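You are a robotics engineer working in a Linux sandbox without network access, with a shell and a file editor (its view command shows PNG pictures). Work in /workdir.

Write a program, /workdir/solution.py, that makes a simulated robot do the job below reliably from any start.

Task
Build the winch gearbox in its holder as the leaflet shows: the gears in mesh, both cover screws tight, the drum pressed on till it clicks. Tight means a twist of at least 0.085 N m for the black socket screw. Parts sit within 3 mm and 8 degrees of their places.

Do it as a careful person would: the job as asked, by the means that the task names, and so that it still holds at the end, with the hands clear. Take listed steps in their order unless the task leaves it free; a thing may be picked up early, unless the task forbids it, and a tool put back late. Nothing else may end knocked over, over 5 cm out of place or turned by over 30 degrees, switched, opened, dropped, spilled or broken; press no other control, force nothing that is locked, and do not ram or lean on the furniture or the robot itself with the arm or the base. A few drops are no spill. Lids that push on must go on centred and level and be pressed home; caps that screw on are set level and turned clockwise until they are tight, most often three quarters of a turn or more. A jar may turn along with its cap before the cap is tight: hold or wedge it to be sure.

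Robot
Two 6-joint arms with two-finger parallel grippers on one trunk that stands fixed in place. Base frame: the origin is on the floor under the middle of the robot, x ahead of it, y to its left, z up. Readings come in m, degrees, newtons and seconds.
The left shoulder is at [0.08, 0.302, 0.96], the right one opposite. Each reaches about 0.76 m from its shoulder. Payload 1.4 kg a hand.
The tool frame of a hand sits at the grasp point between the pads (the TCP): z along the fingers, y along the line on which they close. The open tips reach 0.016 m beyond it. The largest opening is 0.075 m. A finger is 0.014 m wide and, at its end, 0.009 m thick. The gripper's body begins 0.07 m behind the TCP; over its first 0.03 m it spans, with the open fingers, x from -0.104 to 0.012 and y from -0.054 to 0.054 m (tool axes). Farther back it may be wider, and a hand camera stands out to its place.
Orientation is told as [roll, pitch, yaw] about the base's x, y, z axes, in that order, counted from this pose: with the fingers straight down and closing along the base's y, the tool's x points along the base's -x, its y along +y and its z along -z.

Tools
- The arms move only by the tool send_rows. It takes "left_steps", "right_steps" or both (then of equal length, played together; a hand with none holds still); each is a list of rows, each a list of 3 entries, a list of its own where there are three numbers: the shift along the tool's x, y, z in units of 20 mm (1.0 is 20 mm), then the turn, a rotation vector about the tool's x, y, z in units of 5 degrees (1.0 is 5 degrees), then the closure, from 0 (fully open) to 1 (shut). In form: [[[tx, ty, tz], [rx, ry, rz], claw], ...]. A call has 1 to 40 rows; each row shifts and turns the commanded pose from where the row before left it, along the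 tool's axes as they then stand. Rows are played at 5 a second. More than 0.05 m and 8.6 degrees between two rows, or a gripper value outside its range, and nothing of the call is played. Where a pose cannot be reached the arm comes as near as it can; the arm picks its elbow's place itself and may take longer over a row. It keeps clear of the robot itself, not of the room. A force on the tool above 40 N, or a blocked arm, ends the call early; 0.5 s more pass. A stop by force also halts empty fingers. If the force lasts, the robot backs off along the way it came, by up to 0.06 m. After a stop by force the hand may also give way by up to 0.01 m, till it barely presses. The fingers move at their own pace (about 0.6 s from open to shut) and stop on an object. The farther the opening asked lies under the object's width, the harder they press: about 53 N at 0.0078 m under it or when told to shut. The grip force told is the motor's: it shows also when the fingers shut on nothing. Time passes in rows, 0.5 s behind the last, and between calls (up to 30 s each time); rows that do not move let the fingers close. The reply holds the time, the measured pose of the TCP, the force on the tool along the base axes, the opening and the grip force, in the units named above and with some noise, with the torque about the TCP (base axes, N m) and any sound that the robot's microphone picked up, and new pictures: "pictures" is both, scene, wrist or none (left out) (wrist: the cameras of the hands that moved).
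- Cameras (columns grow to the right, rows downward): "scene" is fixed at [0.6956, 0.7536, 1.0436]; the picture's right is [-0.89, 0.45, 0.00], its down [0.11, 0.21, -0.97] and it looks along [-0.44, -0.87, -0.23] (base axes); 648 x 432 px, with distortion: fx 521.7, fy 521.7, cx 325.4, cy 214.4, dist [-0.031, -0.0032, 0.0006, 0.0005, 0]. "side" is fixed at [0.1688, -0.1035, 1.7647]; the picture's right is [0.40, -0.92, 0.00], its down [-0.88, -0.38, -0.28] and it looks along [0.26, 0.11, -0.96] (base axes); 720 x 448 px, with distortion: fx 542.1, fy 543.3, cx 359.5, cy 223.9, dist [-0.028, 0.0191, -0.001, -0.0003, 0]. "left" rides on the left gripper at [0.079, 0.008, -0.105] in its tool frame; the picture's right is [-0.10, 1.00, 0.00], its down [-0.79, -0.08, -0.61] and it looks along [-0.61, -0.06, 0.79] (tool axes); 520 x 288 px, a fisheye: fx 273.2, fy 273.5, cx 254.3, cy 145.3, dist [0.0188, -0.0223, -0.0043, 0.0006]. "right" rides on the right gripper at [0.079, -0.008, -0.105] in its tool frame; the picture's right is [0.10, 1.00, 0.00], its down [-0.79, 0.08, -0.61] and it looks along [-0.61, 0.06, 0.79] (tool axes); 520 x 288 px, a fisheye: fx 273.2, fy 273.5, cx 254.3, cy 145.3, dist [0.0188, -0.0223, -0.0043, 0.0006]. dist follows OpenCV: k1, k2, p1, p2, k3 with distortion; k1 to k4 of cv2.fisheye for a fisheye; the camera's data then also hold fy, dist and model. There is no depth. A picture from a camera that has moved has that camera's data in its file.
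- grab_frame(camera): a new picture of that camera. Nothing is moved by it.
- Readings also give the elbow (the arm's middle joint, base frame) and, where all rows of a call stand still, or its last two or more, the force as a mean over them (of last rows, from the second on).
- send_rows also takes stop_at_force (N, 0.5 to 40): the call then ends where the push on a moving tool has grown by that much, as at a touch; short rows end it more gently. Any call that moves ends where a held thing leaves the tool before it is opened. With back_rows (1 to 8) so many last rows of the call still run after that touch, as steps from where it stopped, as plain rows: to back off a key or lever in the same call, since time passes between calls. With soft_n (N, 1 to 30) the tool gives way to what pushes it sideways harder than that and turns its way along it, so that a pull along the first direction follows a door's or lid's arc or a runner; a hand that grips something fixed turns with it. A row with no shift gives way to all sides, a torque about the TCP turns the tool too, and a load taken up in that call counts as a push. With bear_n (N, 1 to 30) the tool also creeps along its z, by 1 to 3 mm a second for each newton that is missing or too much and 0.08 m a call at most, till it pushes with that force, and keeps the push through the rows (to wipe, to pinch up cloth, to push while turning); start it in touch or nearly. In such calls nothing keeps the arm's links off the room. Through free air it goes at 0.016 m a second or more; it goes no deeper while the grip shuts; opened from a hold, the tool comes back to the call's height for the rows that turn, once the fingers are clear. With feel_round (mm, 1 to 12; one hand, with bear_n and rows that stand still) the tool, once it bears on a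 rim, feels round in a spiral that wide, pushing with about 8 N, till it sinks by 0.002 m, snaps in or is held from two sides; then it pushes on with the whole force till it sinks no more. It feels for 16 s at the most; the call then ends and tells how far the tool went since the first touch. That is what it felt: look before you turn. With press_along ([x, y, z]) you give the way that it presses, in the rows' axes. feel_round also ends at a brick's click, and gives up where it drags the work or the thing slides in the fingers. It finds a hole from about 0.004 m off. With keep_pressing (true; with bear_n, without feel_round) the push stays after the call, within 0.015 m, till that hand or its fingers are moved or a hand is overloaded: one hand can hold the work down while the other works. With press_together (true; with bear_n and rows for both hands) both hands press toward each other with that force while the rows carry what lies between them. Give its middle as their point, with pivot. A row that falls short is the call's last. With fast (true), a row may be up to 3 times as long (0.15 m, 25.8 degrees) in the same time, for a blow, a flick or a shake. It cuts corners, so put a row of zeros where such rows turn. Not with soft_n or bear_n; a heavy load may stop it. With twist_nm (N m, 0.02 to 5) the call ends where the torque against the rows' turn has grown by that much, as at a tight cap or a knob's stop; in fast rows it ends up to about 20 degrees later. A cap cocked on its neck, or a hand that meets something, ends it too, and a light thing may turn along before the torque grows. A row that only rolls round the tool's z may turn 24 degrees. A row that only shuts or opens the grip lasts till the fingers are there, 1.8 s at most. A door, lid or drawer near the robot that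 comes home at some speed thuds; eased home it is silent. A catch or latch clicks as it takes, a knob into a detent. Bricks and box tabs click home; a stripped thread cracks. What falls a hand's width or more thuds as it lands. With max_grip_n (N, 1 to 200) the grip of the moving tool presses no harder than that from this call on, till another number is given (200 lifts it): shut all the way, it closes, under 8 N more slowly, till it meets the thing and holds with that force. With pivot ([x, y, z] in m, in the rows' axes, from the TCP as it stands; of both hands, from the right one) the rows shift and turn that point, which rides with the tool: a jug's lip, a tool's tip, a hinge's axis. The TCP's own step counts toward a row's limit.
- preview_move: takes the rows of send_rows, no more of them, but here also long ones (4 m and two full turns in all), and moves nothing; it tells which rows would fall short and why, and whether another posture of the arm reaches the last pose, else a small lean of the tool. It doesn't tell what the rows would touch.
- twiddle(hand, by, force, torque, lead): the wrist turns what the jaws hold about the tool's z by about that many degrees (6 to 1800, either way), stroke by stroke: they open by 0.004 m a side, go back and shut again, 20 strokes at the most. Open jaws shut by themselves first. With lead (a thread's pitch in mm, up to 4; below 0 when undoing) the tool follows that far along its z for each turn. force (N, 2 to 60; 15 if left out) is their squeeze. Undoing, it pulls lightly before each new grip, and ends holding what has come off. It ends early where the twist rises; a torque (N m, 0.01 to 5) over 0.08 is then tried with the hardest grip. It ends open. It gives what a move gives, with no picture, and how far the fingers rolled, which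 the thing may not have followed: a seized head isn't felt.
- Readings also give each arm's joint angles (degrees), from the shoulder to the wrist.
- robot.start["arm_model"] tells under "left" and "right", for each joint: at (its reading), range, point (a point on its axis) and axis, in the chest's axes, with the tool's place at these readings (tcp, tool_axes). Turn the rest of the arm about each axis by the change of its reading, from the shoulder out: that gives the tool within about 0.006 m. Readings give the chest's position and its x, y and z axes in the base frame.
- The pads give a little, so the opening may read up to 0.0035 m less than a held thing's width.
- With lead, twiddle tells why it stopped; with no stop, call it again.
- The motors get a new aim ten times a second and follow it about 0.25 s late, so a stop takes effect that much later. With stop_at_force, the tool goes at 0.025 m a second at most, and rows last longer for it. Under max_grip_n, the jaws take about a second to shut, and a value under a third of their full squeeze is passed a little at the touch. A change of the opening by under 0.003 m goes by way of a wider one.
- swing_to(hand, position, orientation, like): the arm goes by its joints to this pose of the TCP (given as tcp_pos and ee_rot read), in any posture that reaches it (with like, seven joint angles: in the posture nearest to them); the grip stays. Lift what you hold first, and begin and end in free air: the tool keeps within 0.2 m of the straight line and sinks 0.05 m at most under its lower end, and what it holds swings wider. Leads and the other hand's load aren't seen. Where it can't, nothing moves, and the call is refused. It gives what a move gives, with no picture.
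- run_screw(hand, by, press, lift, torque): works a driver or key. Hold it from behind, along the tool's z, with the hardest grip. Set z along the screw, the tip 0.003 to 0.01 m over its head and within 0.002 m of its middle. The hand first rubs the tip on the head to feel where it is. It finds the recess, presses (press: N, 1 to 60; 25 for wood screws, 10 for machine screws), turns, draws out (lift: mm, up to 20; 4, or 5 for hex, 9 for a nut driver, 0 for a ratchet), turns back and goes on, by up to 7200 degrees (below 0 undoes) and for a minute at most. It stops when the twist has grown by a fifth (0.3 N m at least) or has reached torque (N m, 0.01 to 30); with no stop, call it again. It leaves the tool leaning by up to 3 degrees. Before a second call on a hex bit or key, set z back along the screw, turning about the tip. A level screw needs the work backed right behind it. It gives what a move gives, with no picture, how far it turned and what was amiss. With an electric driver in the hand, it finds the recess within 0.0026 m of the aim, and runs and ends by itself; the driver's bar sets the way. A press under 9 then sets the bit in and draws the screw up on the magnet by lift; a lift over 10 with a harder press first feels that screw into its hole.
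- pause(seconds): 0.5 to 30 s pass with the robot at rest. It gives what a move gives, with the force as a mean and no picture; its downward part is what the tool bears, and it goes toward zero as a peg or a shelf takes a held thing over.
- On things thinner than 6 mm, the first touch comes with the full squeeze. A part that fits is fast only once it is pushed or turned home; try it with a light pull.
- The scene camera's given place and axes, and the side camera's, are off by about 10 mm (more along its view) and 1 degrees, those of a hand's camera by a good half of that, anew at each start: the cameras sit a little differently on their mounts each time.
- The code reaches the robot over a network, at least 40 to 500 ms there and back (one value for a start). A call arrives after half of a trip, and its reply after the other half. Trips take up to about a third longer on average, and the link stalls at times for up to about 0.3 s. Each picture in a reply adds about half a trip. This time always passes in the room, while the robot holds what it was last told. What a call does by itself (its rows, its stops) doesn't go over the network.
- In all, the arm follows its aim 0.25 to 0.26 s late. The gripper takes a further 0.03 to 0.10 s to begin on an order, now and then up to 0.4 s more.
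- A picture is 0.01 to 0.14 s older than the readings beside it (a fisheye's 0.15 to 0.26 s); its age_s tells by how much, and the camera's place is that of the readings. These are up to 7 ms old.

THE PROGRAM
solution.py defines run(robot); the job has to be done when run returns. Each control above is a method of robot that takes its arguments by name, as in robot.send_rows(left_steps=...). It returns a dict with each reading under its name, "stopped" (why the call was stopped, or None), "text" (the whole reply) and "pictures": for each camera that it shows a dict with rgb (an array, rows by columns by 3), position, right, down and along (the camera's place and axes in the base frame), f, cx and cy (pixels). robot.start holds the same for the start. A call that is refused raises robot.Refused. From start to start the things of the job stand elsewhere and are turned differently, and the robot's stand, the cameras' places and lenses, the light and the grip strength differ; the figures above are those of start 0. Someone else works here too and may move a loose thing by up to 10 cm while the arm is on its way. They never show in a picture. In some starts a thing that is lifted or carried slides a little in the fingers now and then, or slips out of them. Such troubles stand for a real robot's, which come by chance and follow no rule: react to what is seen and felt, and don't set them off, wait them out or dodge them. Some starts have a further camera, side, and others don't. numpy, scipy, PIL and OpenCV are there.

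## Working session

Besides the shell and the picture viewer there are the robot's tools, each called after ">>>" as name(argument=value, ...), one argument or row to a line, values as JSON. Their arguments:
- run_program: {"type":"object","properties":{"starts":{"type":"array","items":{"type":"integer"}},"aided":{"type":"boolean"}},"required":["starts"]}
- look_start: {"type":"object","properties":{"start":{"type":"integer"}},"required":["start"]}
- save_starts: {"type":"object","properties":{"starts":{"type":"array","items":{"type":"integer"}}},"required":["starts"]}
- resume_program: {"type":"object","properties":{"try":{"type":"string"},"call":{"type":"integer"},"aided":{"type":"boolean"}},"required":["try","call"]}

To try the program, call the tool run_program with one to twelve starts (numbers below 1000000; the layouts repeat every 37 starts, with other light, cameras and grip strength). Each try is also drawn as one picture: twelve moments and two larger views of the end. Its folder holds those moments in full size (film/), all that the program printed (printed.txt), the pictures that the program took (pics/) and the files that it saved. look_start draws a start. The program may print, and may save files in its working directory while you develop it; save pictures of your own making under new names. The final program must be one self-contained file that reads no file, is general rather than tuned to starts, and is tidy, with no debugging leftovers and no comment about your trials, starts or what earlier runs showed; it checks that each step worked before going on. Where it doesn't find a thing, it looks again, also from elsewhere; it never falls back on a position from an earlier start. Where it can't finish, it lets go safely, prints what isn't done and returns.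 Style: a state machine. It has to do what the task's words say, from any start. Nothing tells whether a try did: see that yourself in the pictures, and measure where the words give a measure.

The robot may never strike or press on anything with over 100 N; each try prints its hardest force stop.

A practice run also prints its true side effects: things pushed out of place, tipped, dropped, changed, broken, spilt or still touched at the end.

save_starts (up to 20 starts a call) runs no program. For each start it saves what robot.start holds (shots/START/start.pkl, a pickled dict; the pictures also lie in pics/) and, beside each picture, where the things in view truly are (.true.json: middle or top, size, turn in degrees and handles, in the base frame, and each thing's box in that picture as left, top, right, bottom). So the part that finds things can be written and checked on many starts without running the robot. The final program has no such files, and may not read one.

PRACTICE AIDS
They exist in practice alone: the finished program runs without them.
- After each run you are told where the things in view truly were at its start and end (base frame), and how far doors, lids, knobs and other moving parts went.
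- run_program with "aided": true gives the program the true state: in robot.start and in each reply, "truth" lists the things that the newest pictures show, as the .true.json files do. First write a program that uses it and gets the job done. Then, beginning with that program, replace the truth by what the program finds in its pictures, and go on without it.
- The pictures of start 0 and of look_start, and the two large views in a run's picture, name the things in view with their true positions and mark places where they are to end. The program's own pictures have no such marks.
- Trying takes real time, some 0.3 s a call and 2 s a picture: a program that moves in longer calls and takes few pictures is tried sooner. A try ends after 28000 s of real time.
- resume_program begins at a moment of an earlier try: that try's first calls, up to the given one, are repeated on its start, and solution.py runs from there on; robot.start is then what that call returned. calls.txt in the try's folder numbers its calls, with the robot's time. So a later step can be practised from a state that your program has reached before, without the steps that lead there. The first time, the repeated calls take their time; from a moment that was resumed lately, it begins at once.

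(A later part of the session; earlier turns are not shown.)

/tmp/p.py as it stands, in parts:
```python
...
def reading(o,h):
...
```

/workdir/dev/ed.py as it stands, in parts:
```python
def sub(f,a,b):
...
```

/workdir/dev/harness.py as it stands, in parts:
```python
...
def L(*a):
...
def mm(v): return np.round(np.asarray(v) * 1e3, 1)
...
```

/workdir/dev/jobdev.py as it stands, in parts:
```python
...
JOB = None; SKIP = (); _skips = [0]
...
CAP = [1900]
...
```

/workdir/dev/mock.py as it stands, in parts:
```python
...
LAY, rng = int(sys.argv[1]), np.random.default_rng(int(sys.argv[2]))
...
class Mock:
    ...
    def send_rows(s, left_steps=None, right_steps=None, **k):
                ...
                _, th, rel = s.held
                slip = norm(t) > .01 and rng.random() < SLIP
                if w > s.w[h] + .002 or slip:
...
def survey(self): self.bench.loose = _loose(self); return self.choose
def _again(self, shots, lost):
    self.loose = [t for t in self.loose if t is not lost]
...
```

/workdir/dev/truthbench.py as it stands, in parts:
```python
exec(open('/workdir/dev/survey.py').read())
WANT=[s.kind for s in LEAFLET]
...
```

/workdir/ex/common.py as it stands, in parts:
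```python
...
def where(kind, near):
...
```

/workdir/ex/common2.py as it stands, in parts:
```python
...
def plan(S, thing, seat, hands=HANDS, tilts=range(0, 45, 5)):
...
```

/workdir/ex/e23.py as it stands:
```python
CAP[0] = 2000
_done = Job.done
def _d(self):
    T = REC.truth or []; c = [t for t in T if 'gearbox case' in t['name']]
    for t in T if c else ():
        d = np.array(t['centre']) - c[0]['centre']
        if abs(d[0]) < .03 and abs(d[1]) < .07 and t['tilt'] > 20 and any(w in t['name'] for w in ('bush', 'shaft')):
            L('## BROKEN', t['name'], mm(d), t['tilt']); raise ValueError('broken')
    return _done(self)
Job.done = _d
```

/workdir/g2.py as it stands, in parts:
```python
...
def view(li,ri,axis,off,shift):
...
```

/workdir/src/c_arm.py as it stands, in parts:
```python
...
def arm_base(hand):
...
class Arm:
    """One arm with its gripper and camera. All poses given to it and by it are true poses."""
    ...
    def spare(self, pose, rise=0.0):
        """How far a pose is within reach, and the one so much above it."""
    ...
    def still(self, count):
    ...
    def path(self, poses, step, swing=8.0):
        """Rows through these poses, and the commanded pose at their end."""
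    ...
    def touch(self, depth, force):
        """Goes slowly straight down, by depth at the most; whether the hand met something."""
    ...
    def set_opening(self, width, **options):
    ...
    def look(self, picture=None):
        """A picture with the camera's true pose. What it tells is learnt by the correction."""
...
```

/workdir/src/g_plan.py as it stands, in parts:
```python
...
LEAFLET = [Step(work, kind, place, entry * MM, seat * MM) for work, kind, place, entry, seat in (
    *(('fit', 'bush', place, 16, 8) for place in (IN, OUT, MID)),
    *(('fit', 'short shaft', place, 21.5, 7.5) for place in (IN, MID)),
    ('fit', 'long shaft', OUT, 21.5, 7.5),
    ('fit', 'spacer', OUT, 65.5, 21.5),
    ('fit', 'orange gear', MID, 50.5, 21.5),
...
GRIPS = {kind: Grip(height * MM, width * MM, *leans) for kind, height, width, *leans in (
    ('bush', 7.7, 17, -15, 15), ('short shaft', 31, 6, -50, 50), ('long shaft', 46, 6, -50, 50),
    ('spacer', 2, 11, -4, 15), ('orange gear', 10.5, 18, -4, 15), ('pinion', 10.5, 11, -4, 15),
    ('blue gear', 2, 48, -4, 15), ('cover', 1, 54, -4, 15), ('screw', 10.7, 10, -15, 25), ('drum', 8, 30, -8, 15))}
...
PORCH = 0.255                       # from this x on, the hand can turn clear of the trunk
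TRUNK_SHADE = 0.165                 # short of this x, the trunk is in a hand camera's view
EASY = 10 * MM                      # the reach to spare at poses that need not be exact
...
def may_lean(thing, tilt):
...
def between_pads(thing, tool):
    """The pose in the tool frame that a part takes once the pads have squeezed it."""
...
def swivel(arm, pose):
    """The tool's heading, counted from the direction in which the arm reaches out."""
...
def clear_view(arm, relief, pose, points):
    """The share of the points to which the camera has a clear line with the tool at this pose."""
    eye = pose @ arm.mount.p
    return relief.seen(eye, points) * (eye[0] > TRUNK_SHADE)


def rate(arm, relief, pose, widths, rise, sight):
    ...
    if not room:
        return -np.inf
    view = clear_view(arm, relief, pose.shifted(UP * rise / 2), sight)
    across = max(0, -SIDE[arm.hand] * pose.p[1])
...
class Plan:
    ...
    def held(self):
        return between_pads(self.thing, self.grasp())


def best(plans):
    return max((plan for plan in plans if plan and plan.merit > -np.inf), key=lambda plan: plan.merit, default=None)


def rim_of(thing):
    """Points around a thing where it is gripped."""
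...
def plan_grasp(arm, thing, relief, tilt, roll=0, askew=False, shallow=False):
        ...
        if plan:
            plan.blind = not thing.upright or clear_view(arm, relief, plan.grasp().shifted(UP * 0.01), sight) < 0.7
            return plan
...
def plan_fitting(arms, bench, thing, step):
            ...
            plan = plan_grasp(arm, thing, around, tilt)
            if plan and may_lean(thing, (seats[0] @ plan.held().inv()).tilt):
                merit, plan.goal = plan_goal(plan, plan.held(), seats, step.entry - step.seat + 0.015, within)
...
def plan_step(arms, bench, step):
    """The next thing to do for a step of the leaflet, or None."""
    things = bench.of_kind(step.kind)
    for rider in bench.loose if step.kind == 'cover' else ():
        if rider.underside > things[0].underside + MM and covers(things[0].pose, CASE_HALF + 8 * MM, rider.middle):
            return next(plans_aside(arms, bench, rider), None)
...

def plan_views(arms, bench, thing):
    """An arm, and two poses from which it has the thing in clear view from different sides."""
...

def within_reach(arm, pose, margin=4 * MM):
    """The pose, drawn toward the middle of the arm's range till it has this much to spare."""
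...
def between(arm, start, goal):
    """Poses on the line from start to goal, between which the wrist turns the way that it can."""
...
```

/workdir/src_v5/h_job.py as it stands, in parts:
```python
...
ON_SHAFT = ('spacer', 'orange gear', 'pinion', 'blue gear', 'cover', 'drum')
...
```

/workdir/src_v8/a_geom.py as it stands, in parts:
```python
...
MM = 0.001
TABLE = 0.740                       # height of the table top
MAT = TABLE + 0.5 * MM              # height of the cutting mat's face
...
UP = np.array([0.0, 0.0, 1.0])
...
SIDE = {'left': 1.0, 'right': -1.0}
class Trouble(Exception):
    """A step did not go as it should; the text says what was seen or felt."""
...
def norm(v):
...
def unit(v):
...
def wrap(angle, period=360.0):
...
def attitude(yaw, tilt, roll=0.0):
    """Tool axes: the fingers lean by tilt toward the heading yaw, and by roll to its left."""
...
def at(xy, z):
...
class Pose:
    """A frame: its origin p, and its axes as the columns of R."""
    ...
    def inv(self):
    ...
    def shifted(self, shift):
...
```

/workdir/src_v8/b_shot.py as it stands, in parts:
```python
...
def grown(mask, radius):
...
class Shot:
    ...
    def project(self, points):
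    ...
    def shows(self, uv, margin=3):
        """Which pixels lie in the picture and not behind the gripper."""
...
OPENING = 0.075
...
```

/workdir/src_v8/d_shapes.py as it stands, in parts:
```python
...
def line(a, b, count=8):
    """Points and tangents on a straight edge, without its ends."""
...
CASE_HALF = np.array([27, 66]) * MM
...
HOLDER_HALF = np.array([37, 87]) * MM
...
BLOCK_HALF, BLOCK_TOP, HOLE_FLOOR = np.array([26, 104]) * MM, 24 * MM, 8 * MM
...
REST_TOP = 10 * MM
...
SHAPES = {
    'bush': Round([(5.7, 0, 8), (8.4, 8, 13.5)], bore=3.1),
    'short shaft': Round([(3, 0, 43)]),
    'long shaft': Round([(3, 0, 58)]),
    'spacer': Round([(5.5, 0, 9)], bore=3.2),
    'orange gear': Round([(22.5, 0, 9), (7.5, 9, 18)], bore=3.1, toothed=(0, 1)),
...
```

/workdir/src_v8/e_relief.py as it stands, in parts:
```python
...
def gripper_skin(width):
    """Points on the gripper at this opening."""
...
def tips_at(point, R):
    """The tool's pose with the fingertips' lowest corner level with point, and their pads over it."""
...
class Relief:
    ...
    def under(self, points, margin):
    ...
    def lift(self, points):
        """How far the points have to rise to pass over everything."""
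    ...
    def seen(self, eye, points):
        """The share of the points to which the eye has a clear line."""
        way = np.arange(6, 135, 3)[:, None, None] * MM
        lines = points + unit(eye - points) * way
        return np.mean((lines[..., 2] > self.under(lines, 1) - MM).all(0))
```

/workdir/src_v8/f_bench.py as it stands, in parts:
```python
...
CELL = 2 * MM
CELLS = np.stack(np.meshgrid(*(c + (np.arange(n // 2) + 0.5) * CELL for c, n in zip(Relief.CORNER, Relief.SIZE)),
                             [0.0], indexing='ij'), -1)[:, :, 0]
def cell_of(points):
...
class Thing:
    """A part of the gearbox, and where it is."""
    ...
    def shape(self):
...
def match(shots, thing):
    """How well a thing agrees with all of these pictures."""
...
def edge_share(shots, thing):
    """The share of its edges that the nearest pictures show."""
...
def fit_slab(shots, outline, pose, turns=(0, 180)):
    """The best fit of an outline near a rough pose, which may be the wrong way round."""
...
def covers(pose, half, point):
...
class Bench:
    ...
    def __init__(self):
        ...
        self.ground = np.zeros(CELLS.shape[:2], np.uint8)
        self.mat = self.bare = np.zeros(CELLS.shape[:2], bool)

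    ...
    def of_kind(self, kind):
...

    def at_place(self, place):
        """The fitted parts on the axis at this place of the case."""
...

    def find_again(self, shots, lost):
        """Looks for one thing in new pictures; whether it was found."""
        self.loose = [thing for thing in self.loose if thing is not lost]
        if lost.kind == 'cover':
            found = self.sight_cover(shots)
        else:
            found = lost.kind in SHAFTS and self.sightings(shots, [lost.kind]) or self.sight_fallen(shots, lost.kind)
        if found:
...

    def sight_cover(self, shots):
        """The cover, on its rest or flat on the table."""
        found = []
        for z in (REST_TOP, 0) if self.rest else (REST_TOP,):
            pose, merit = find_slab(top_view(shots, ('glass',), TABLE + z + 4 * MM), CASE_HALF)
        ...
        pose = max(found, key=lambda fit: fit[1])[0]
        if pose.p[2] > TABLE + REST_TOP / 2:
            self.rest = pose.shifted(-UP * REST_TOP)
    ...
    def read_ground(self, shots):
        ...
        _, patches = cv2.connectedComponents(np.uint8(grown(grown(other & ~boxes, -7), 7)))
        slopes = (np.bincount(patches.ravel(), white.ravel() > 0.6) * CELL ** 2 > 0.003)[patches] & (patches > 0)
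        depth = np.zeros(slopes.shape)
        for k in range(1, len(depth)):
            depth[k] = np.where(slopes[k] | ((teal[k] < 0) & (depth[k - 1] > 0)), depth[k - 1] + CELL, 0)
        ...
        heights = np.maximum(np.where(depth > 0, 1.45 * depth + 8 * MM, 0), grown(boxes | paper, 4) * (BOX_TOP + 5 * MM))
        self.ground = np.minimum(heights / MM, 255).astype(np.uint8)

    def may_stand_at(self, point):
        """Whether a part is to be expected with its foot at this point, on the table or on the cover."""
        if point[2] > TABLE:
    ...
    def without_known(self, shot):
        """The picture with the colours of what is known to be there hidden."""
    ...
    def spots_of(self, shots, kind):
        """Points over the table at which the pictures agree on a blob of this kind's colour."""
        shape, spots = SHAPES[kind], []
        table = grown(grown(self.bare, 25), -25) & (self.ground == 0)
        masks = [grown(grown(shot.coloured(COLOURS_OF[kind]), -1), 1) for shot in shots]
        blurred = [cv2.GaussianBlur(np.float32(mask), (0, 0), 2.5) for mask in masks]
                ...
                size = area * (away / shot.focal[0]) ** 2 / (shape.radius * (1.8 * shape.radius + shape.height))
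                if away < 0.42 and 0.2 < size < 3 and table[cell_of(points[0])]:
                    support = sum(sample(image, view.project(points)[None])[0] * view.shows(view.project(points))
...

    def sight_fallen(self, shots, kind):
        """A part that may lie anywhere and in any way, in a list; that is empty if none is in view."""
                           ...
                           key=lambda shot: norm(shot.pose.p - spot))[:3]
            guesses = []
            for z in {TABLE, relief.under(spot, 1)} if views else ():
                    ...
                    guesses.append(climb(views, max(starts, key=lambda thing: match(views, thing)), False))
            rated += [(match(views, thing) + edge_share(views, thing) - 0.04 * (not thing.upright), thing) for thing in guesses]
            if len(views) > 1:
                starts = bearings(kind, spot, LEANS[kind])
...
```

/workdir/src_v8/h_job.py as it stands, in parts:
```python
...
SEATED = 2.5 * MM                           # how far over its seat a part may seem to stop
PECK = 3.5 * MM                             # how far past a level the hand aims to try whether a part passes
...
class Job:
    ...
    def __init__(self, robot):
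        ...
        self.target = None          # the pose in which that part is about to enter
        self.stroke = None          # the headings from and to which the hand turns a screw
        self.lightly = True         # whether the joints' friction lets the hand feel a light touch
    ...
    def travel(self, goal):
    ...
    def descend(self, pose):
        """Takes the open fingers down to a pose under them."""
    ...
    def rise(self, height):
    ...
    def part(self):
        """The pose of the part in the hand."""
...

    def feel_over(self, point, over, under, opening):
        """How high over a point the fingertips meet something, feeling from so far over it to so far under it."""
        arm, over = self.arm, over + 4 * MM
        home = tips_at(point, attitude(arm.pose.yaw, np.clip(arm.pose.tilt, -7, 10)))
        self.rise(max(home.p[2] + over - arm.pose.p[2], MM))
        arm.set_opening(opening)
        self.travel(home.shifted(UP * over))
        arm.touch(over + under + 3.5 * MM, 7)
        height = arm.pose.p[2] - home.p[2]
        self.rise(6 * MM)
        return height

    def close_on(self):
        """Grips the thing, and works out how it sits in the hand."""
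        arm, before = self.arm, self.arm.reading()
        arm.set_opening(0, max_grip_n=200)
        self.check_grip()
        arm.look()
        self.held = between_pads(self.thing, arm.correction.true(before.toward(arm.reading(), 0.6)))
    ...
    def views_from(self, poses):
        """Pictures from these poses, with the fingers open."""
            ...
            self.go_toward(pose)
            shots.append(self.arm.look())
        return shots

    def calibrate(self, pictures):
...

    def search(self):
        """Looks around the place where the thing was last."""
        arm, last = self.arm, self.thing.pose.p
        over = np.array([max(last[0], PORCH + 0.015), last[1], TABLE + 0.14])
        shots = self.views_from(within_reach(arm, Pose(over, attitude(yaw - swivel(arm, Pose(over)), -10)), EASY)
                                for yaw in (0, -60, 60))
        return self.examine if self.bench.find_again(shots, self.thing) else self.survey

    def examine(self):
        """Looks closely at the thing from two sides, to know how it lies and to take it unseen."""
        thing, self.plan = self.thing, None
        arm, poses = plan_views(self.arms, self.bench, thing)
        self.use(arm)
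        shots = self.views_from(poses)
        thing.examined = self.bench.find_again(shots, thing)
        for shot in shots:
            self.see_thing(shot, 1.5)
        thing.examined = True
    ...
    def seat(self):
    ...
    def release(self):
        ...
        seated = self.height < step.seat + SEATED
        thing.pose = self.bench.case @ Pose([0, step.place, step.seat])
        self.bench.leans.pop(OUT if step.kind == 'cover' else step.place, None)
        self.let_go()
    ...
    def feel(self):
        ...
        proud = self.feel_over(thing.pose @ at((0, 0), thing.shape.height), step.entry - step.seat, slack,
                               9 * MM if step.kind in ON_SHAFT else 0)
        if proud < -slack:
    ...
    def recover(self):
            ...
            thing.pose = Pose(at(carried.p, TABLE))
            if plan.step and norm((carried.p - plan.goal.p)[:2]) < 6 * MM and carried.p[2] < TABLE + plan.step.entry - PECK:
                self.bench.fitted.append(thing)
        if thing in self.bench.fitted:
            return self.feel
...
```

View /workdir/v/a.png

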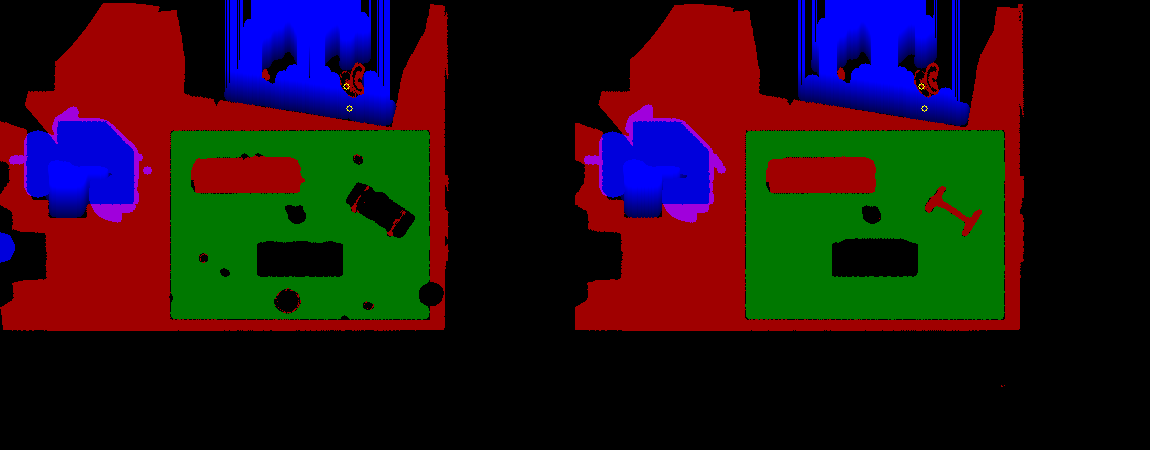

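```bash
cd /workdir && cat > /tmp/p1.py <<'E'
import sys; sys.path.insert(0,'/workdir/dev'); from ed import *
# relief.seen per point
sub('src/e_relief.py','''        """The share of the points to which the eye has a clear line."""''','''        """To which of the points the eye has a clear line."""''')
sub('src/e_relief.py','return np.mean((lines[..., 2] > self.under(lines, 1) - MM).all(0))','return (lines[..., 2] > self.under(lines, 1) - MM).all(0)')
sub('src/g_plan.py','''    """The share of the points to which the camera has a clear line with the tool at this pose."""
    eye = pose @ arm.mount.p
    return relief.seen(eye, points) * (eye[0] > TRUNK_SHADE)
''','''    """To which of the points the camera has a clear line with the tool at this pose."""
    eye = pose @ arm.mount.p
    return relief.seen(eye, points) & (eye[0] > TRUNK_SHADE)
''')
sub('src/g_plan.py','view = clear_view(arm, relief, pose.shifted(UP * rise / 2), sight)','view = clear_view(arm, relief, pose.shifted(UP * rise / 2), sight).mean()')
sub('src/g_plan.py','plan.grasp().shifted(UP * 0.01), sight) < 0.7','plan.grasp().shifted(UP * 0.01), sight).mean() < 0.7')
between('src/g_plan.py','def plan_views(','def within_reach(','''def framed(arm, pose, points, side=1.1):
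    """Which of the points are in the camera's picture, and not behind the open fingers."""
    x, y, z = ((pose @ arm.mount).inv() @ points).T
    return (abs(x) < side * z) & (-0.42 * z < y) & (y < np.where(abs(x) < 0.12 * z, 0.25, -0.08) * z)


def viewpoints(arm, bench, relief, point):
    """Free poses from which the camera looks at a point, each after its merit. The mat's grid has to show as well."""
    ahead, grid = -swivel(arm, Pose(point)), CELLS[::10, ::10][bench.mat[::10, ::10]] + UP * MAT
    for yaw, tilt in itertools.product(range(-100, 101, 20), (0, -15, 20)):
        R = attitude(ahead + yaw, tilt)
        line_of_sight = R @ arm.mount.R @ unit(np.array([0, -0.22, 1]))
        for away in (0.18, 0.21, 0.25):
            place = point - line_of_sight * away - R @ arm.mount.p
            pose = within_reach(arm, Pose(np.maximum(place, (PORCH, -1, 0)), R), 2 * EASY)
            if framed(arm, pose, point, 0.6) and arm.spare(pose) > 0 and relief.lift(pose @ gripper_skin(OPENING)) < -0.012:
                squares = (framed(arm, pose, grid) & (norm(grid - pose.p) < 0.25)).sum()
                yield (min(squares / 25, 1.5) - 8 * norm(pose @ arm.mount.p - point) - (yaw / 110) ** 2 / 2
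                       - 0.01 * abs(tilt) - 5 * max(0, -SIDE[arm.hand] * pose.p[1])), pose
                break


def plan_views(arms, bench, thing):
    """An arm, and two poses from which it has the thing in clear view from different sides."""
    relief, options = bench.relief([thing]), []
    for arm in arms:
        views = [(merit + 3 * clear_view(arm, relief, pose, rim_of(thing)).mean(), pose)
                 for merit, pose in viewpoints(arm, bench, relief, thing.middle)]
        options += [(a[0] + b[0] + min(abs(wrap(a[1].yaw - b[1].yaw)), 80) / 50, arm, [a[1], b[1]])
                    for a, b in itertools.combinations(views, 2)]
    if not options:
        raise Trouble(f'there is no view of the {thing.kind}')
    return max(options, key=lambda option: option[0])[1:]


def plan_search(arm, bench, relief, point):
    """Poses that show the table around a point, each one most of what those before have not."""
    spots = CELLS[::4, ::4][bench.table[::4, ::4] & (norm(CELLS[::4, ::4] - at(point, 0)) < 0.16)]
    spots[:, 2] = relief.under(spots, 1) + 3 * MM
    odds = 1 / (1 + (norm((spots - point)[:, :2]) / 0.03) ** 3)
    views = [(merit, pose, (framed(arm, pose, spots) & clear_view(arm, relief, pose, spots))
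              * np.minimum(1, (0.2 / norm(spots - pose @ arm.mount.p)) ** 2))
             for corner in CORNERS for merit, pose in viewpoints(arm, bench, relief, at(point[:2] + 0.03 * corner, TABLE))]
    while views:
        _, pose, shown = views.pop(np.argmax([shown @ odds / (odds.sum() + 1e-9) + 0.08 * merit for merit, _, shown in views]))
        odds *= 1 - 0.8 * shown
        yield pose


''')
sub('src/g_plan.py','''            if plan and may_lean(thing, (seats[0] @ plan.held().inv()).tilt):''','''            if plan and not plan.stretched() and may_lean(thing, (seats[0] @ plan.held().inv()).tilt):''')
sub('src/g_plan.py','''        return between_pads(self.thing, self.grasp())
''','''        return between_pads(self.thing, self.grasp())

    def stretched(self):
        """Whether the arm is so nearly straight at the grasp that it is unsteady."""
        grasp = self.grasp()
        return self.arm.spare(grasp.shifted(0.022 * unit(at(grasp.p - arm_base(self.arm.hand), 0)))) < 0
''')
sub('src/g_plan.py','''    things = bench.of_kind(step.kind)
    for rider''','''    things = bench.of_kind(step.kind)
    things = [thing for thing in things if covers(bench.case, HOLDER_HALF, thing.middle)] or things
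    for rider''')
# bench
sub('src/f_bench.py','self.mat = self.bare = np.zeros','self.mat = self.bare = self.table = np.zeros')
sub('src/f_bench.py','''        slopes = (np.bincount(patches.ravel(), white.ravel() > 0.6) * CELL ** 2 > 0.003)[patches] & (patches > 0)
''','''        slopes = (np.bincount(patches.ravel(), white.ravel() > 0.6) * CELL ** 2 > 0.003)[patches] & (patches > 0)
        slopes = grown(grown(slopes, 25), -25) & ~self.mat
''')
sub('src/f_bench.py','''        self.ground = np.minimum(heights / MM, 255).astype(np.uint8)
''','''        self.ground = np.minimum(heights / MM, 255).astype(np.uint8)
        self.bare &= ~slopes
        self.table = grown(grown(self.bare, 25), -25) & (self.ground == 0)
''')
sub('src/f_bench.py','''        table = grown(grown(self.bare, 25), -25) & (self.ground == 0)
        masks''','''        masks''')
sub('src/f_bench.py','0.2 < size < 3 and table[cell_of(points[0])]','0.2 < size < 3 and self.table[cell_of(points[0])]')
sub('src/f_bench.py','''    def find_again(self, shots, lost):
        """Looks for one thing in new pictures; whether it was found."""''','''    def find_again(self, shots, lost, seat=None):
        """Looks for one thing in new pictures, also at a pose into which it may have dropped; whether it was found."""''')
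sub('src/f_bench.py','or self.sight_fallen(shots, lost.kind)','or self.sight_fallen(shots, lost.kind, seat)')
between('src/f_bench.py','    def sight_fallen(','            guesses = []','''    def buried(self, thing):
        """Whether the thing would be on the table in the midst of the case or the block."""
        return thing.underside < TABLE + 5 * MM and any(
            pose and covers(pose, half, thing.middle) for pose, half in ((self.case, CASE_HALF), (self.block, BLOCK_HALF)))

    def sight_fallen(self, shots, kind, seat=None):
        """A part that may lie anywhere and in any way, in a list; that is empty if none is in view."""
        def views_of(point):
            return sorted((shot for shot in shots if shot.shows(shot.project(point))
                           and relief.seen(shot.pose.p, point[None] + UP * 3 * MM)[0]),
                          key=lambda shot: norm(shot.pose.p - point))[:3]

        relief, rated = self.relief(), []
        shots = [self.without_known(shot) for shot in shots]
        if seat:
            thing = Thing(kind, seat)
            views = views_of(seat @ at((0, 0), thing.shape.height))
            rated.append((match(views, thing) + edge_share(views, thing) + 0.05, thing))
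        for spot in self.spots_of(shots, kind):
            views = views_of(spot)
''')
sub('src/f_bench.py','''            rated += [(match(views, thing) + edge_share(views, thing) - 0.04 * (not thing.upright), thing) for thing in guesses]''','''            rated += [(match(views, thing) + edge_share(views, thing) - 0.04 * (not thing.upright), thing)
                      for thing in guesses if not self.buried(thing)]''')
E
python3 /tmp/p1.py && grep -n "def sub" -A12 dev/ed.py && grep -n "bare" dev/truthbench.py dev/*.py | head
```

```text
1:def sub(f,a,b):
2-    f='/workdir/'+f; s=open(f).read(); assert s.count(a)==1,(f,s.count(a),a); open(f,'w').write(s.replace(a,b))
3-def between(f,a,z,b):
4-    """replaces from the start of a up to the start of z"""
5-    f='/workdir/'+f; s=open(f).read(); assert s.count(a)==1,(f,s.count(a),a); i=s.index(a); j=s.index(z,i+1); open(f,'w').write(s[:i]+b+s[j:])
dev/bench_at.py:35:    pickle.dump(dict(loose=T(B.loose),fitted=T(B.fitted),case=P(B.case),block=P(B.block),rest=P(B.rest),ground=B.ground,mat=B.mat,bare=B.bare,
dev/ds.py:25:    B.case,B.block,B.rest=Q(D['case']),Q(D['block']),Q(D['rest']); B.ground,B.mat,B.bare=D['ground'],D['mat'],D['bare']
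dev/replay.py:30:    finds.append(dict(n=r.i,count=len(shots),kind=lost.kind,was=P(lost.pose),loose=T(self.loose),fitted=T(self.fitted),case=P(self.case),block=P(self.block),rest=P(self.rest),ground=self.ground,mat=self.mat,bare=self.bare))
dev/t_fall.py:5:    B.bare=(CELLS[...,0]>.17)&(CELLS[...,0]<.62)&(abs(CELLS[...,1])<.4)
```

```bash
cd /workdir && cat > /tmp/p2.py <<'E'
import sys; sys.path.insert(0,'/workdir/dev'); from ed import *
J='src/h_job.py'
sub('src/f_bench.py','found = self.sight_cover(shots)\n','found = self.sight_cover(shots, seat)\n')
sub('src/f_bench.py','''    def sight_cover(self, shots):
        """The cover, on its rest or flat on the table."""
        found = []
''','''    def sight_cover(self, shots, seat=None):
        """The cover: on its rest, flat on the table, or near a seat."""
        found = [fit_slab(shots, SHAPES['cover'].outline, seat, (0,))] if seat else []
        found = [fit for fit in found if fit[1] > 0.45]
''')
sub('src/f_bench.py','''        if pose.p[2] > TABLE + REST_TOP / 2:''','''        if abs(pose.p[2] - TABLE - REST_TOP) < MM:''')
sub('src/f_bench.py','''    def at_place(self, place):''','''    def seat_of(self, step):
        return self.case @ Pose([0, step.place, step.seat])

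    def at_place(self, place):''')
between(J,'    def search(self):','    def examine(self):','''    def search(self):
        """Looks around the place where the thing was last. If that was over its seat, it may have dropped in."""
        bench, thing, shots = self.bench, self.thing, []
        seat, self.under = self.under, None
        poses = plan_search(self.arm, bench, bench.relief([thing]), thing.pose.p)
        for _ in range(2):
            shots += self.views_from(itertools.islice(poses, 3))
            if not bench.find_again(shots, thing, seat):
                continue
            if not (seat and thing.upright and norm((thing.pose.p - seat.p)[:2]) < 3 * MM):
                return self.examine
            bench.loose.remove(thing)
            bench.fitted.append(thing)
            return self.feel
        return self.survey

''')
sub(J,'''        self.stroke = None          # the''','''        self.under = None           # the seat that was under it when it slipped out
        self.stroke = None          # the''')
sub(J,'''            shots.append(self.arm.look())
        return shots
''','''            shots.append(self.arm.look())
        return [shot for shot in shots if shot.located] or shots
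''')
sub(J,'''            if plan.step and norm((carried.p - plan.goal.p)[:2]) < 6 * MM and carried.p[2] < TABLE + plan.step.entry - PECK:
                self.bench.fitted.append(thing)
''','''            beside = norm((carried.p - plan.goal.p)[:2]) if plan.step else np.inf
            if beside < 6 * MM and carried.p[2] < TABLE + plan.step.entry - PECK:
                self.bench.fitted.append(thing)
            elif beside < 0.02:
                self.under = self.bench.seat_of(plan.step)
''')
sub(J,'''        thing.pose = self.bench.case @ Pose([0, step.place, step.seat])
        self.bench.leans''','''        thing.pose = self.bench.seat_of(step)
        self.bench.leans''')
sub(J,'''        thing.pose = self.bench.case @ Pose([0, step.place, step.seat])
        slack''','''        thing.pose = self.bench.seat_of(step)
        slack''')
sub(J,'9 * MM if step.kind in ON_SHAFT else 0)','min(GRIPS[step.kind].width - MM, 18 * MM) if step.kind in ON_SHAFT else 0)')
between(J,'    def feel_over(self','    def close_on(self','''    def feel_over(self, point, over, under, opening):
        """How high over a point the fingertips meet something, feeling from so far over it to so far under it."""
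        arm, over = self.arm, over + 4 * MM
        home = tips_at(point, attitude(arm.pose.yaw, np.clip(arm.pose.tilt, -7, 10)))
        self.rise(max(home.p[2] + over - arm.pose.p[2], MM))
        arm.set_opening(opening)
        self.travel(home.shifted(UP * (over + 6 * MM)))
        arm.look()
        self.descend(home.shifted(UP * over))
        for force in (7, 12):
            arm.touch(arm.pose.p[2] - home.p[2] + under + 3.5 * MM, force)
            height = arm.pose.p[2] - home.p[2]
            self.rise(6 * MM)
            if height < SEATED:
                break
        return height

''')
E
python3 /tmp/p2.py && sed -i 's/B.ground,B.mat,B.bare=D\[.ground.\],D\[.mat.\],D\[.bare.\]/&; B.table=grown(grown(B.bare,25),-25)\&(B.ground==0)/' dev/ds.py && cat dev/truthbench.py | head -60; cat dev/t_plan.py; cat dev/lib.py | head -20
```

```text
exec(open('/workdir/dev/survey.py').read())
WANT=[s.kind for s in LEAFLET]
def truth_bench(s):
    T=layout(s); B=Bench(); B.mat[:]=True
    for t in T:
        n=t['name']; c=np.array(t['centre']); k=KINDS.get(n)
        if 'case' in n: B.case=Pose(at(c,TABLE),spin(t['yaw']+90))
        elif 'parts block' in n: B.block=Pose(at(c,TABLE),spin(t['yaw']+90))
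        elif 'gearbox cover' in n: B.rest=Pose(at(c,TABLE),spin(t['yaw']+90)); B.loose.append(Thing('cover',B.rest.shifted(UP*REST_TOP)))
        elif k: B.loose.append(Thing(k,Pose(at(c,TABLE+HOLE_FLOOR if 'shaft' in k else .756 if c[2]>.76 else TABLE))))
        elif 'feeder' in n and 'size' in t:
            m=(abs((CELLS-at(c,0))@spin(t['yaw']))[...,:2]<np.array(t['size'][:2])/2+.015).all(-1); B.ground[m]=80
    return B,T
def fake_arms(s):
    r=Fake(); r.start=pickle.load(open(f'/workdir/shots/{s}/start.pkl','rb')); A=[Arm(r,h) for h in HANDS]
    for a in A: a.mount=a.nominal
    return A
def full_bench(s):
    B,T=truth_bench(s)
    if B.case is None:
        p=pickle.load(open(f'/workdir/shots/{s}/start.pkl','rb'))['pictures']['scene']; r,g,b=p['rgb'].astype(float).transpose(2,0,1)
        m=grown(grown((b>1.45*g)&(r>1.1*g)&(b>1.15*r),-1),1); _,_,st,c=cv2.connectedComponentsWithStats(np.uint8(m)); best_=None
        for k in np.argsort(-st[1:,4])+1:
            d=np.array(p['along'])+np.array(p['right'])*(c[k][0]-p['cx'])/p['f']+np.array(p['down'])*(c[k][1]-p['cy'])/p['f']; q=p['position']+d*(.762-p['position'][2])/d[2]
            if .25<q[0]<.52 and abs(q[1])<.16: break
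        B.case=Pose(at(q,TABLE))
    sh=sorted(B.of_kind('short shaft'),key=lambda t:norm(t.pose.p-B.of_kind('long shaft')[0].pose.p)); u=unit(sh[1].pose.p-B.of_kind('long shaft')[0].pose.p)
    B.block=Pose(at(sh[1].pose.p-u*.085,TABLE),spin(np.degrees(np.arctan2(-u[0],u[1]))))
    d=CELLS-B.case.p; B.mat=(d[...,0]>-.11)&(d[...,0]<.25)&(abs(d[...,1])<.25)
    return B,T
exec(open('/workdir/dev/truthbench.py').read())
import time
for s in map(int,sys.argv[1:]):
    B,T=full_bench(s); A=fake_arms(s); t0=time.time(); o=''
    for step in [q for q in LEAFLET if q.work=='fit']:
        for _ in range(2):
            th=B.of_kind(step.kind); p=best(plan_fitting(A,B,t,step) for t in th) or best(plan_staging(A,B,t,step) for t in th)
            if not p: o+=f' NONE({step.kind} {np.round(th[0].pose.p[:2],2)})'; B.loose.remove(th[0]); B.fitted.append(Thing(step.kind,B.case@Pose([0,step.place,step.seat]))); break
            if p.step:
                o+=f' {step.kind[:2]}{p.arm.hand[0].upper()}{p.angles[1]}'+'n'*int(p.opening-GRIPS[step.kind].width<.01); B.loose.remove(p.thing); B.fitted.append(Thing(step.kind,p.goal)); break
            o+=f' [{p.arm.hand[0].upper()}{p.angles}]'; p.thing.pose=p.goal
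    print(s,np.round(B.case.p[:2],2),f'{time.time()-t0:.0f}s',o,flush=True)
import glob,pickle,sys
_src=''.join(open(f).read() for f in sorted(glob.glob('/workdir/src/*.py')))
exec(compile(_src,'src','exec'))
np.set_printoptions(precision=4,suppress=True,linewidth=200)
def sv(f,im): cv2.imwrite(f,np.clip(im,0,255).astype(np.uint8)[...,::-1] if im.ndim==3 else im)
class Fake: pass
def replay(*fs):
    """shots of experiment logs"""
    arms=None; out=[]
    for f in fs:
        L=pickle.load(open(f,'rb'))
        if arms is None:
            r=Fake(); r.start=L[0][2]; arms={h:Arm(r,h) for h in HANDS}
            for h in HANDS:
                pics=[];w=.075
                for n,k,o in L:
                    w=o.get(h+'_gripper_width',w)
                    if h in o.get('pictures',{}) and w>.074: pics.append(o['pictures'][h])
                arms[h].mount=camera_on_tool(pics[:4],arms[h].nominal,.0751)
        for i,(n,k,o) in enumerate(L):
```

```bash
cd /workdir && sed -i 's/    return B,T$/    B.bare=B.table=(CELLS[...,0]>.16)\&(CELLS[...,0]<.8)\&(B.ground==0)\n    return B,T/' dev/truthbench.py && sed -i 's/def _again(self, shots, lost):/def _again(self, shots, lost, seat=None):/' dev/mock.py && (timeout 280 python3 dev/t_plan.py 2 7 8 28 34 35 3 4 16 19 22 25 31 33 6 12 14 20 > /tmp/tp_a.txt 2>&1 & timeout 280 python3 dev/t_plan.py 0 1 5 9 10 11 13 15 17 18 21 23 24 26 27 29 30 32 36 > /tmp/tp_b.txt 2>&1; wait); cat /tmp/tp_a.txt /tmp/tp_b.txt | cut -c1-260
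```

```text
2 [ 0.33 -0.05] 14s  buL0 buR-4 buL4 shL8 shL8 loL12 spL8 orR-4 piL15 blR0 coR-4 scL8 scR8 drR0
7 [ 0.3  -0.06] 22s  buL-4 buR0 [L(-24, 20, 0, False)] buR8 shR25 shL8 loL8 spL8 [L(36, -14, 0, False)] orL4 piR0 blR-4 coR0 scL8 scL8 drR-4
8 [0.28 0.05] 24s  buL-8 buL8 buL-8 shL8 shL8 loL8 [L(-60, -14, 0, False)] spR8 [R(36, -14, 0, False)] orR4 piL15 blL4 coR8 scL8 scR8 drL0
28 [0.28 0.09] 22s  buL-8 buL8 buL0 shL4 shL8 loL8 spL8 [R(168, 50, 0, False)] orL-4 piR8 [L(-48, 20, 0, False)] blL0 coR8 scL8 scR15 drL-4
34 [0.28 0.05] 16s  buL-4 buR4 buL0 shL8 shL8 loL8 spL8 orL-4 [L(0, -21, 0, False)] piL15 blR4 coR8 scL8 scL8 drR-4
35 [0.26 0.07] 27s  buL-8 buL-14 [R(60, -8, 0, False)] buL0 shL8 shL8 loL8 spL8 orL0 piL15 [R(0, -21, 0, False)] blL0 coR8 scR-4 scL25 [R(168, 50, 0, False)] drL-4
3 [0.38 0.05] 17s  buL-4 buL-8 [L(-12, 30, 0, False)] buL4 shL8 shL8 loL12 spR8 orR8 piL15 blL4 [R(90, 30, 0, False)] coR8 scL8 scL8 drR8
4 [0.42 0.01] 21s  buL0 [L(-12, 25, 0, False)] buL15 [R(60, 47, 0, False)] buL8 shL8 shL8 loL15 spR15 orR8 piL15 blR8 [R(70, 40, 0, False)] coR8 scR15 scR8 drR8
16 [0.38 0.05] 27s  buL-4 buL12 [R(24, 40, 0, False)] buL8 shL8 shL8 loL12 spR8 orR8 piL15 blR8 [L(-90, 47, 0, False)] coL12 scL8 [R(36, 50, 10, False)] scL8 drL4
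19 [0.38 0.  ] 18s  buL0 buR8 [R(36, 25, 0, False)] buL4 shL8 shL8 loL8 [L(-12, 25, 0, False)] spL8 orL4 piR8 blR4 [R(90, 25, 0, False)] coR4 scL8 scR8 drR4
22 [0.43 0.05] 18s  buL0 buR15 [L(0, 25, 0, False)] buL8 shL12 shL15 loL15 spL0 orR15 piL15 blR12 [L(-90, 47, 0, False)] coL15 scL8 scL8 [R(12, 20, 0, False)] drR12
25 [0.48 0.1 ] 24s  buL0 buL8 [L(-24, 20, 0, False)] buL8 shL40 shL40 loL40 spL8 orL8 [L(0, 30, 0, False)] piL15 [R(24, 8, 0, False)] blL12 [R(75, 45, 0, False)] coL8 scL8 scR25 drL8
31 [ 0.37 -0.  ] 14s  buL-4 buR4 buL4 shL4 shL8 loL15 spL8 orR8 piL15 blR4 [R(90, 25, 0, False)] coR4 scL8 [R(48, 47, 0, False)] scL8 drL4
0 [0.34 0.06] 19s  buL-4 buR4 buL4 shL8 shL8 loL8 [L(-60, 25, 0, False)] spL-4 [R(48, 40, 0, False)] orL15n piL15 blL0 coR8 scL12 scL20 drR4
1 [0.38 0.  ] 17s  buL0 buR4 [R(24, 20, 0, False)] buR4 shL8 shL12 loL15 spL8 orL4 piL15 blR4 coR4 scR8 scL25 drL8n
5 [0.38 0.02] 23s  buL0 buL12 buL4 shL12 shL15 loL20 spR8 orR4 [R(24, 40, 0, False)] piL15 blL4 coR12 scL-4 [R(24, 40, 0, False)] scR8 drR4
9 [ 0.33 -0.13] 23s  buL4 buR-4 [L(-48, 30, 0, False)] buL8 shR25 shL8 loR25 spR8 orR0 [L(-24, 25, 0, False)] piR8 blR-4 coR-4 scR8 scR20 drR-4
10 [0.33 0.05] 22s  buL-4 buR4 buR8 shL8 shL8 loL8 spL8 orR4 piL15 blR4 coR8 scL8 scR8 [R(72, 50, 5, False)] drL0
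11 [0.38 0.05] 16s  buL-4 buL12 buL4 shL8 shL8 loL12 spL8 orR8 piL15 blR8 [R(90, 25, 0, False)] coR8 scL8 scL8 [L(0, 40, 0, False)] drL4
13 [0.33 0.  ] 12s  buL0 buR0 buL4 shL8 shL8 loL8 spR8 orR4 piL15 [R(24, 30, 0, False)] blL4 coR0 scL8 scR8 drR4
15 [ 0.38 -0.05] 30s  buL0 buL12 [R(84, 50, -5, False)] buR0 shR47 shL15 loL25 spL8 orR0 piR0 blR4 coR0 scR8 [L(-24, 40, 0, False)] scL15 drR4
17 [ 0.43 -0.1 ] 30s  buL8 buR4 buR4 shR40 shL25 loR30 [L(-12, 20, 0, False)] spR15 orR4 piR8 [R(0, 40, 0, False)] blR0 coR8 scR8 scR8 [L(-54, 50, 5, False)] drR4
18 [ 0.48 -0.05] 67s  NONE(bush [0.45 0.28]) buR8 NONE(bush [0.71 0.07]) shL40 shL40 loL40 spR15 [L(-24, 8, 0, False)] orR15 piR15 blR8 [R(-70, 50, 10, False)] [R(-90, 15, 0, False)] scL15 scR15 drR8
```

```bash
cd /workdir && cat > ex/e25.py <<'E'
# dev only: drops parts on purpose (opens the fingers), to test the recovery
CAP[0] = 2100
_INJ = {}
_send_plain = Arm.send
def _inject(self, rows, aim, **k):
    if not _INJ:
        r = np.random.default_rng(int(abs(sum(self.robot.start['left_tcp_pos']) * 1e7 + sum(self.robot.start['right_ee_rot']) * 1e5)))
        steps = [r.integers(0, 3)] * (r.random() < .6) + [r.integers(3, 6)] * (r.random() < .6) + list(r.choice([6, 7, 8, 9, 11, 12, 16], 2, replace=False))
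        _INJ.update(plan={int(s): int(r.integers(5, 46)) for s in steps}); L('## INJECT PLAN', _INJ['plan'])
    n = len(LEAFLET) - len(JOB.todo); left = _INJ['plan'].get(n)
    if left is None or not JOB.held or k or not JOB.plan.step or sys._getframe(1).f_code.co_name == 'snap': return _send_plain(self, rows, aim, **k)
    if left >= len(rows): _INJ['plan'][n] -= len(rows); return _send_plain(self, rows, aim, **k)
    del _INJ['plan'][n]; loose = 1 - (self.width + .008) / OPENING
    rows = (rows + self.still(4))[:left + 4]; rows = rows[:left] + [[a, b, loose] for a, b, _ in rows[left:]]
    _send_plain(self, rows[-40:] if len(rows) <= 40 else rows, aim); self.aim = self.reading()
    _send_plain(self, self.still(4), self.aim)
    L('## DROP', JOB.thing.kind, mm(JOB.part.p), 'rel', mm(JOB.bench.case.inv() @ JOB.part.p), 'w', mm(self.width))
    raise Trouble('dropped on purpose')
Arm.send = _inject
E
cat ex/e23.py | tail -n +2 >> ex/e25.py; for a in "6 1" "12 2" "14 3" "20 4"; do timeout 250 python3 dev/mock.py $a ex/e25.py 2>&1 | tail -6 | cut -c1-200; grep -c . /tmp/mock/log.txt; grep "##" /tmp/mock/log.txt | cut -c1-150; done
```

```text
not done: fit the screw
not done: start the screw
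not done: tighten the screw
not done: tighten the screw
not done: fit the drum
sim 312 calls 100 real 14 left 11
230
   0    0.0 ## INJECT PLAN {4: 19, 6: 20, 9: 23}
  46  140.6 ## DROP short shaft [326.5 -94.4 769.5] rel [-3.5  5.6 29.5] w 4.50
  92  265.4 ## DROP spacer [ 330.  -122.   821.2] rel [ -0.  -22.   81.2] w 0.00
not done: fit the screw
not done: start the screw
not done: tighten the screw
not done: tighten the screw
not done: fit the drum
sim 369 calls 126 real 16 left 9
290
   0    0.0 ## INJECT PLAN {0: 31, 11: 13, 8: 19}
   8   23.4 ## DROP bush [391.2  57.1 761.5] rel [ 0.  38.  21.5] w 15.50
 118  331.0 ## DROP pinion [394.4  54.1 821.2] rel [ 3.2 35.  81.2] w 0.00
not done: fit the screw
not done: start the screw
not done: tighten the screw
not done: tighten the screw
not done: fit the drum
sim 248 calls 78 real 12 left 11
209
   0    0.0 ## INJECT PLAN {8: 18, 6: 27}
  70  209.0 ## DROP spacer [377.6  25.1 813.5] rel [ -2.4 -24.9  73.5] w 0.00
not done: fit the screw
not done: start the screw
not done: tighten the screw
not done: tighten the screw
not done: fit the drum
sim 947 calls 246 real 135 left 13
446
   0    0.0 ## INJECT PLAN {4: 14, 11: 28, 16: 33}
  50  156.0 ## DROP short shaft [384.5 111.6 787. ] rel [56.7 63.7 47. ] w 0.00
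```

```bash
cd /workdir && timeout 250 python3 dev/mock.py 6 1 ex/e25.py 2>&1 | head -8 | cut -c1-200; awk '$1>=44 && $1<=56 || $1>=90' /tmp/mock/log.txt | sed -E 's/ +/ /g' | cut -c1-150
```

```text
thread: dropped on purpose
carry: dropped on purpose
choose: the spacer was not found
choose: the spacer was not found
choose: the spacer was not found
choose: the spacer was not found
choose: the spacer was not found
choose: the spacer was not found
 44 136.6 move _inject 18 ('rel', array([ 0. , -0. , 37.2])) F [0 0 0] w 4.50 
 44 136.6 see_case [ 330. -100. 740.] d [0. 0. 0. 0. 0. 0.] share 0.70 
 44 136.6 == thread short shaft
 45 138.7 move _inject 5 ('rel', array([-3.5, -2.4, 29.5])) F [0 0 0] w 12.50 
 46 140.6 move _inject 4 ('rel', array([-3.5, -2.4, 29.5])) F [0 0 0] w 4.50 
 46 140.6 ## DROP short shaft [326.5 -94.4 769.5] rel [-3.5 5.6 29.5] w 4.50
 46 140.6 !! TROUBLE dropped on purpose
 46 140.6 == recover short shaft
 46 140.6 == carry short shaft
 47 143.1 move _inject 7 ('rel', array([-0. , 0. , 37.2])) F [0 0 0] w 4.50 
 47 143.1 see_case [ 330. -100. 740.] d [0. 0. 0. 0. 0. 0.] share 0.70 
 47 143.1 == thread short shaft
 48 146.0 move _inject 9 ('rel', array([-0. , 0. , 29.5])) F [0 0 0] w 4.50 
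 49 147.3 touch _inject 19 ('rel', array([-0. , 0. , 29.5])) F [0 0 0] w 4.50 STOP 
 50 148.6 touch _inject 19 ('rel', array([-0. , 0. , 29.5])) F [0 0 0] w 4.50 STOP 
 51 151.9 move _inject 11 ('rel', array([ 0.2, -1. , 33.5])) F [0 0 0] w 4.50 
 52 153.6 touch _inject 22 ('rel', array([ 0.2, -1. , 29.5])) F [0 0 0] w 4.50 STOP 
 53 154.9 touch _inject 19 ('rel', array([ 0.2, -1. , 29.5])) F [0 0 0] w 4.50 STOP 
 54 158.2 move _inject 11 ('rel', array([-0.5, 1. , 25.5])) F [0 0 0] w 4.50 
 55 159.9 touch _inject 16 ('rel', array([-0.5, 1. , 21.5])) F [0 0 0] w 4.50 STOP 
 56 163.2 move _inject 11 ('rel', array([ 1. , 0.5, 25.5])) F [0 0 0] w 4.50 
 90 257.6 set_opening _inject 2 [295.4 38.1 758.7] F [0 0 0] w 9.50 
 90 257.6 == carry spacer
 91 263.5 move _inject 24 ('rel', array([-0. , -0. , 81.2])) F [0 0 0] w 17.50 
 92 265.4 move _inject 4 ('rel', array([-0. , -0. , 81.2])) F [0 0 0] w 0.00 
 92 265.4 ## DROP spacer [ 330. -122. 821.2] rel [ -0. -22. 81.2] w 0.00
 92 265.4 !! TROUBLE dropped on purpose
 92 265.4 == recover spacer
 93 266.9 set_opening _inject 2 [ 329.7 -122.1 839.9] F [0 0 0] w 25.00 
 93 266.9 == search spacer
 94 274.4 move _inject 32 [310.3 -90.1 818.5] F [0 0 0] w 75.00 
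 95 282.3 move _inject 34 [349. -84.7 825.2] F [0 0 0] w 75.00 
 96 285.6 move _inject 11 [ 291.6 -117. 827.7] F [0 0 0] w 75.00 
 97 294.7 move _inject 40 [320.1 -59.3 816. ] F [0 0 0] w 75.00 
 98 300.2 move _inject 22 [338.4 -60.3 816. ] F [0 0 0] w 75.00 
 99 305.1 move _inject 19 [ 342.9 -102.6 828.7] F [0 0 0] w 75.00 
 99 305.1 found spacer [ 330. -122. 744.5] 0 0 None survey
 99 305.1 == survey spacer
 99 305.1 case [ 330. -100. 740.] -0.00 block [525.8 17.6 740. ] orange gear [427 -90 740] pinion [271 79 740] blue gear [ 346 -299 740] cover [ 509 -
 99 305.1 == choose spacer
 99 305.1 !! TROUBLE the spacer was not found
 99 305.1 == recover spacer
 99 305.1 == survey spacer
 99 305.1 case [ 330. -100. 740.] -0.00 block [525.8 17.6 740. ] orange gear [427 -90 740] pinion [271 79 740] blue gear [ 346 -299 740] cover [ 509 -
 99 305.1 == choose spacer
 99 305.1 !! TROUBLE the spacer was not found
 99 305.1 == recover spacer
 99 305.1 == survey spacer
 99 305.1 case [ 330. -100. 740.] -0.00 block [525.8 17.6 740. ] orange gear [427 -90 740] pinion [271 79 740] blue gear [ 346 -299 740] cover [ 509 -
 99 305.1 == choose spacer
 99 305.1 !! TROUBLE the spacer was not found
 99 305.1 == recover spacer
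 99 305.1 == survey spacer
 99 305.1 case [ 330. -100. 740.] -0.00 block [525.8 17.6 740. ] orange gear [427 -90 740] pinion [271 79 740] blue gear [ 346 -299 740] cover [ 509 -
 99 305.1 == choose spacer
 99 305.1 !! TROUBLE the spacer was not found
 99 305.1 == recover spacer
 99 305.1 == survey spacer
 99 305.1 case [ 330. -100. 740.] -0.00 block [525.8 17.6 740. ] orange gear [427 -90 740] pinion [271 79 740] blue gear [ 346 -299 740] cover [ 509 -
 99 305.1 == choose spacer
 99 305.1 !! TROUBLE the spacer was not found
 99 305.1 == recover spacer
 99 305.1 == survey spacer
 99 305.1 case [ 330. -100. 740.] -0.00 block [525.8 17.6 740. ] orange gear [427 -90 740] pinion [271 79 740] blue gear [ 346 -299 740] cover [ 509 -
 99 305.1 == choose spacer
 99 305.1 !! TROUBLE the spacer was not found
 99 305.1 == recover spacer
 99 305.1 == survey spacer
 99 305.1 case [ 330. -100. 740.] -0.00 block [525.8 17.6 740. ] orange gear [427 -90 740] pinion [271 79 740] blue gear [ 346 -299 740] cover [ 509 -
 99 305.1 == choose spacer
 99 305.1 !! TROUBLE the spacer was not found
 99 305.1 == finish spacer
 100 312.0 move _inject 29 [240. 430. 950.] F [0 0 0] w 75.00 
```

```bash
cd /workdir && cat > /tmp/p3.py <<'E'
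import sys; sys.path.insert(0,'/workdir/dev'); from ed import *
J='src/h_job.py'
between(J,'''        for _ in range(2):
            shots += self.views_from''','    def examine(self):','''        for _ in range(2):
            shots += self.views_from(itertools.islice(poses, 3))
            if found := bench.find_again(shots, thing, seat):
                break
        if seat and (not found or thing.upright and norm((thing.pose.p - seat.p)[:2]) < 3 * MM):
            bench.loose.remove(thing)
            bench.fitted.append(thing)
            return self.feel
        return self.examine if found else self.survey

''')
sub('ex/e25.py','''    _send_plain(self, self.still(4), self.aim)
''','''    _send_plain(self, [[[0, 0, 0], [0, 0, 0], loose]] * 3, self.aim); self.reply = dict(self.reply, **{self.hand + '_gripper_width': 0.0})
''')
sub('ex/e25.py','rows[-40:] if len(rows) <= 40 else rows','rows')
sub('dev/mock.py','slip = norm(t) > .01 and rng.random() < SLIP','slip = norm(t) > .01 and rng.random() < SLIP or (w > s.w[h] + .002 and norm(t) > .001)')
E
python3 /tmp/p3.py; for a in "6 1" "12 2" "14 3" "20 4"; do timeout 250 python3 dev/mock.py $a ex/e25.py 2>&1 | grep -v "not done" | tail -6 | cut -c1-200; grep "##" /tmp/mock/log.txt | cut -c1-150; done
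```

```text
thread: dropped on purpose
take_again: the short shaft does not go down to its seat
sim 431 calls 200 real 10 left 13
   0    0.0 ## INJECT PLAN {4: 19, 6: 20, 9: 23}
  46  140.4 ## DROP short shaft [326.5 -94.4 769.5] rel [-3.5  5.6 29.5] w 0.00
thread: dropped on purpose
carry: dropped on purpose
carry: dropped on purpose
take_again: the screw does not go down to its seat
sim 899 calls 363 real 31 left 6
   0    0.0 ## INJECT PLAN {0: 31, 11: 13, 8: 19}
   8   23.2 ## DROP bush [391.2  57.1 761.5] rel [ 0.  38.  21.5] w 0.00
 128  371.4 #### SLIP pinion [335.7   7.  749. ] -59 90
 130  378.8 ## DROP pinion [394.4  54.1 821.2] rel [ 3.2 35.  81.2] w 0.00
 209  623.5 ## DROP screw [391.2  77.1 803.7] rel [ 0.  58.  63.7] w 0.00
choose: the spacer was not found
choose: the spacer was not found
choose: the spacer was not found
choose: the spacer was not found
choose: the spacer was not found
sim 299 calls 91 real 17 left 11
   0    0.0 ## INJECT PLAN {8: 18, 6: 27}
  70  208.8 ## DROP spacer [377.6  25.1 813.5] rel [ -2.4 -24.9  73.5] w 0.00
choose: the drum was not found
choose: the drum was not found
choose: the drum was not found
choose: the drum was not found
choose: the drum was not found
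sim 1027 calls 300 real 32 left 1
   0    0.0 ## INJECT PLAN {4: 14, 11: 28, 16: 33}
  48  149.4 #### SLIP short shaft [380.6 162.4 743. ] -91 90
  50  155.8 ## DROP short shaft [384.5 111.6 787. ] rel [56.7 63.7 47. ] w 0.00
 284  964.8 ## DROP drum [327.8  25.9 792. ] rel [  0. -22.  52.] w 0.00
```

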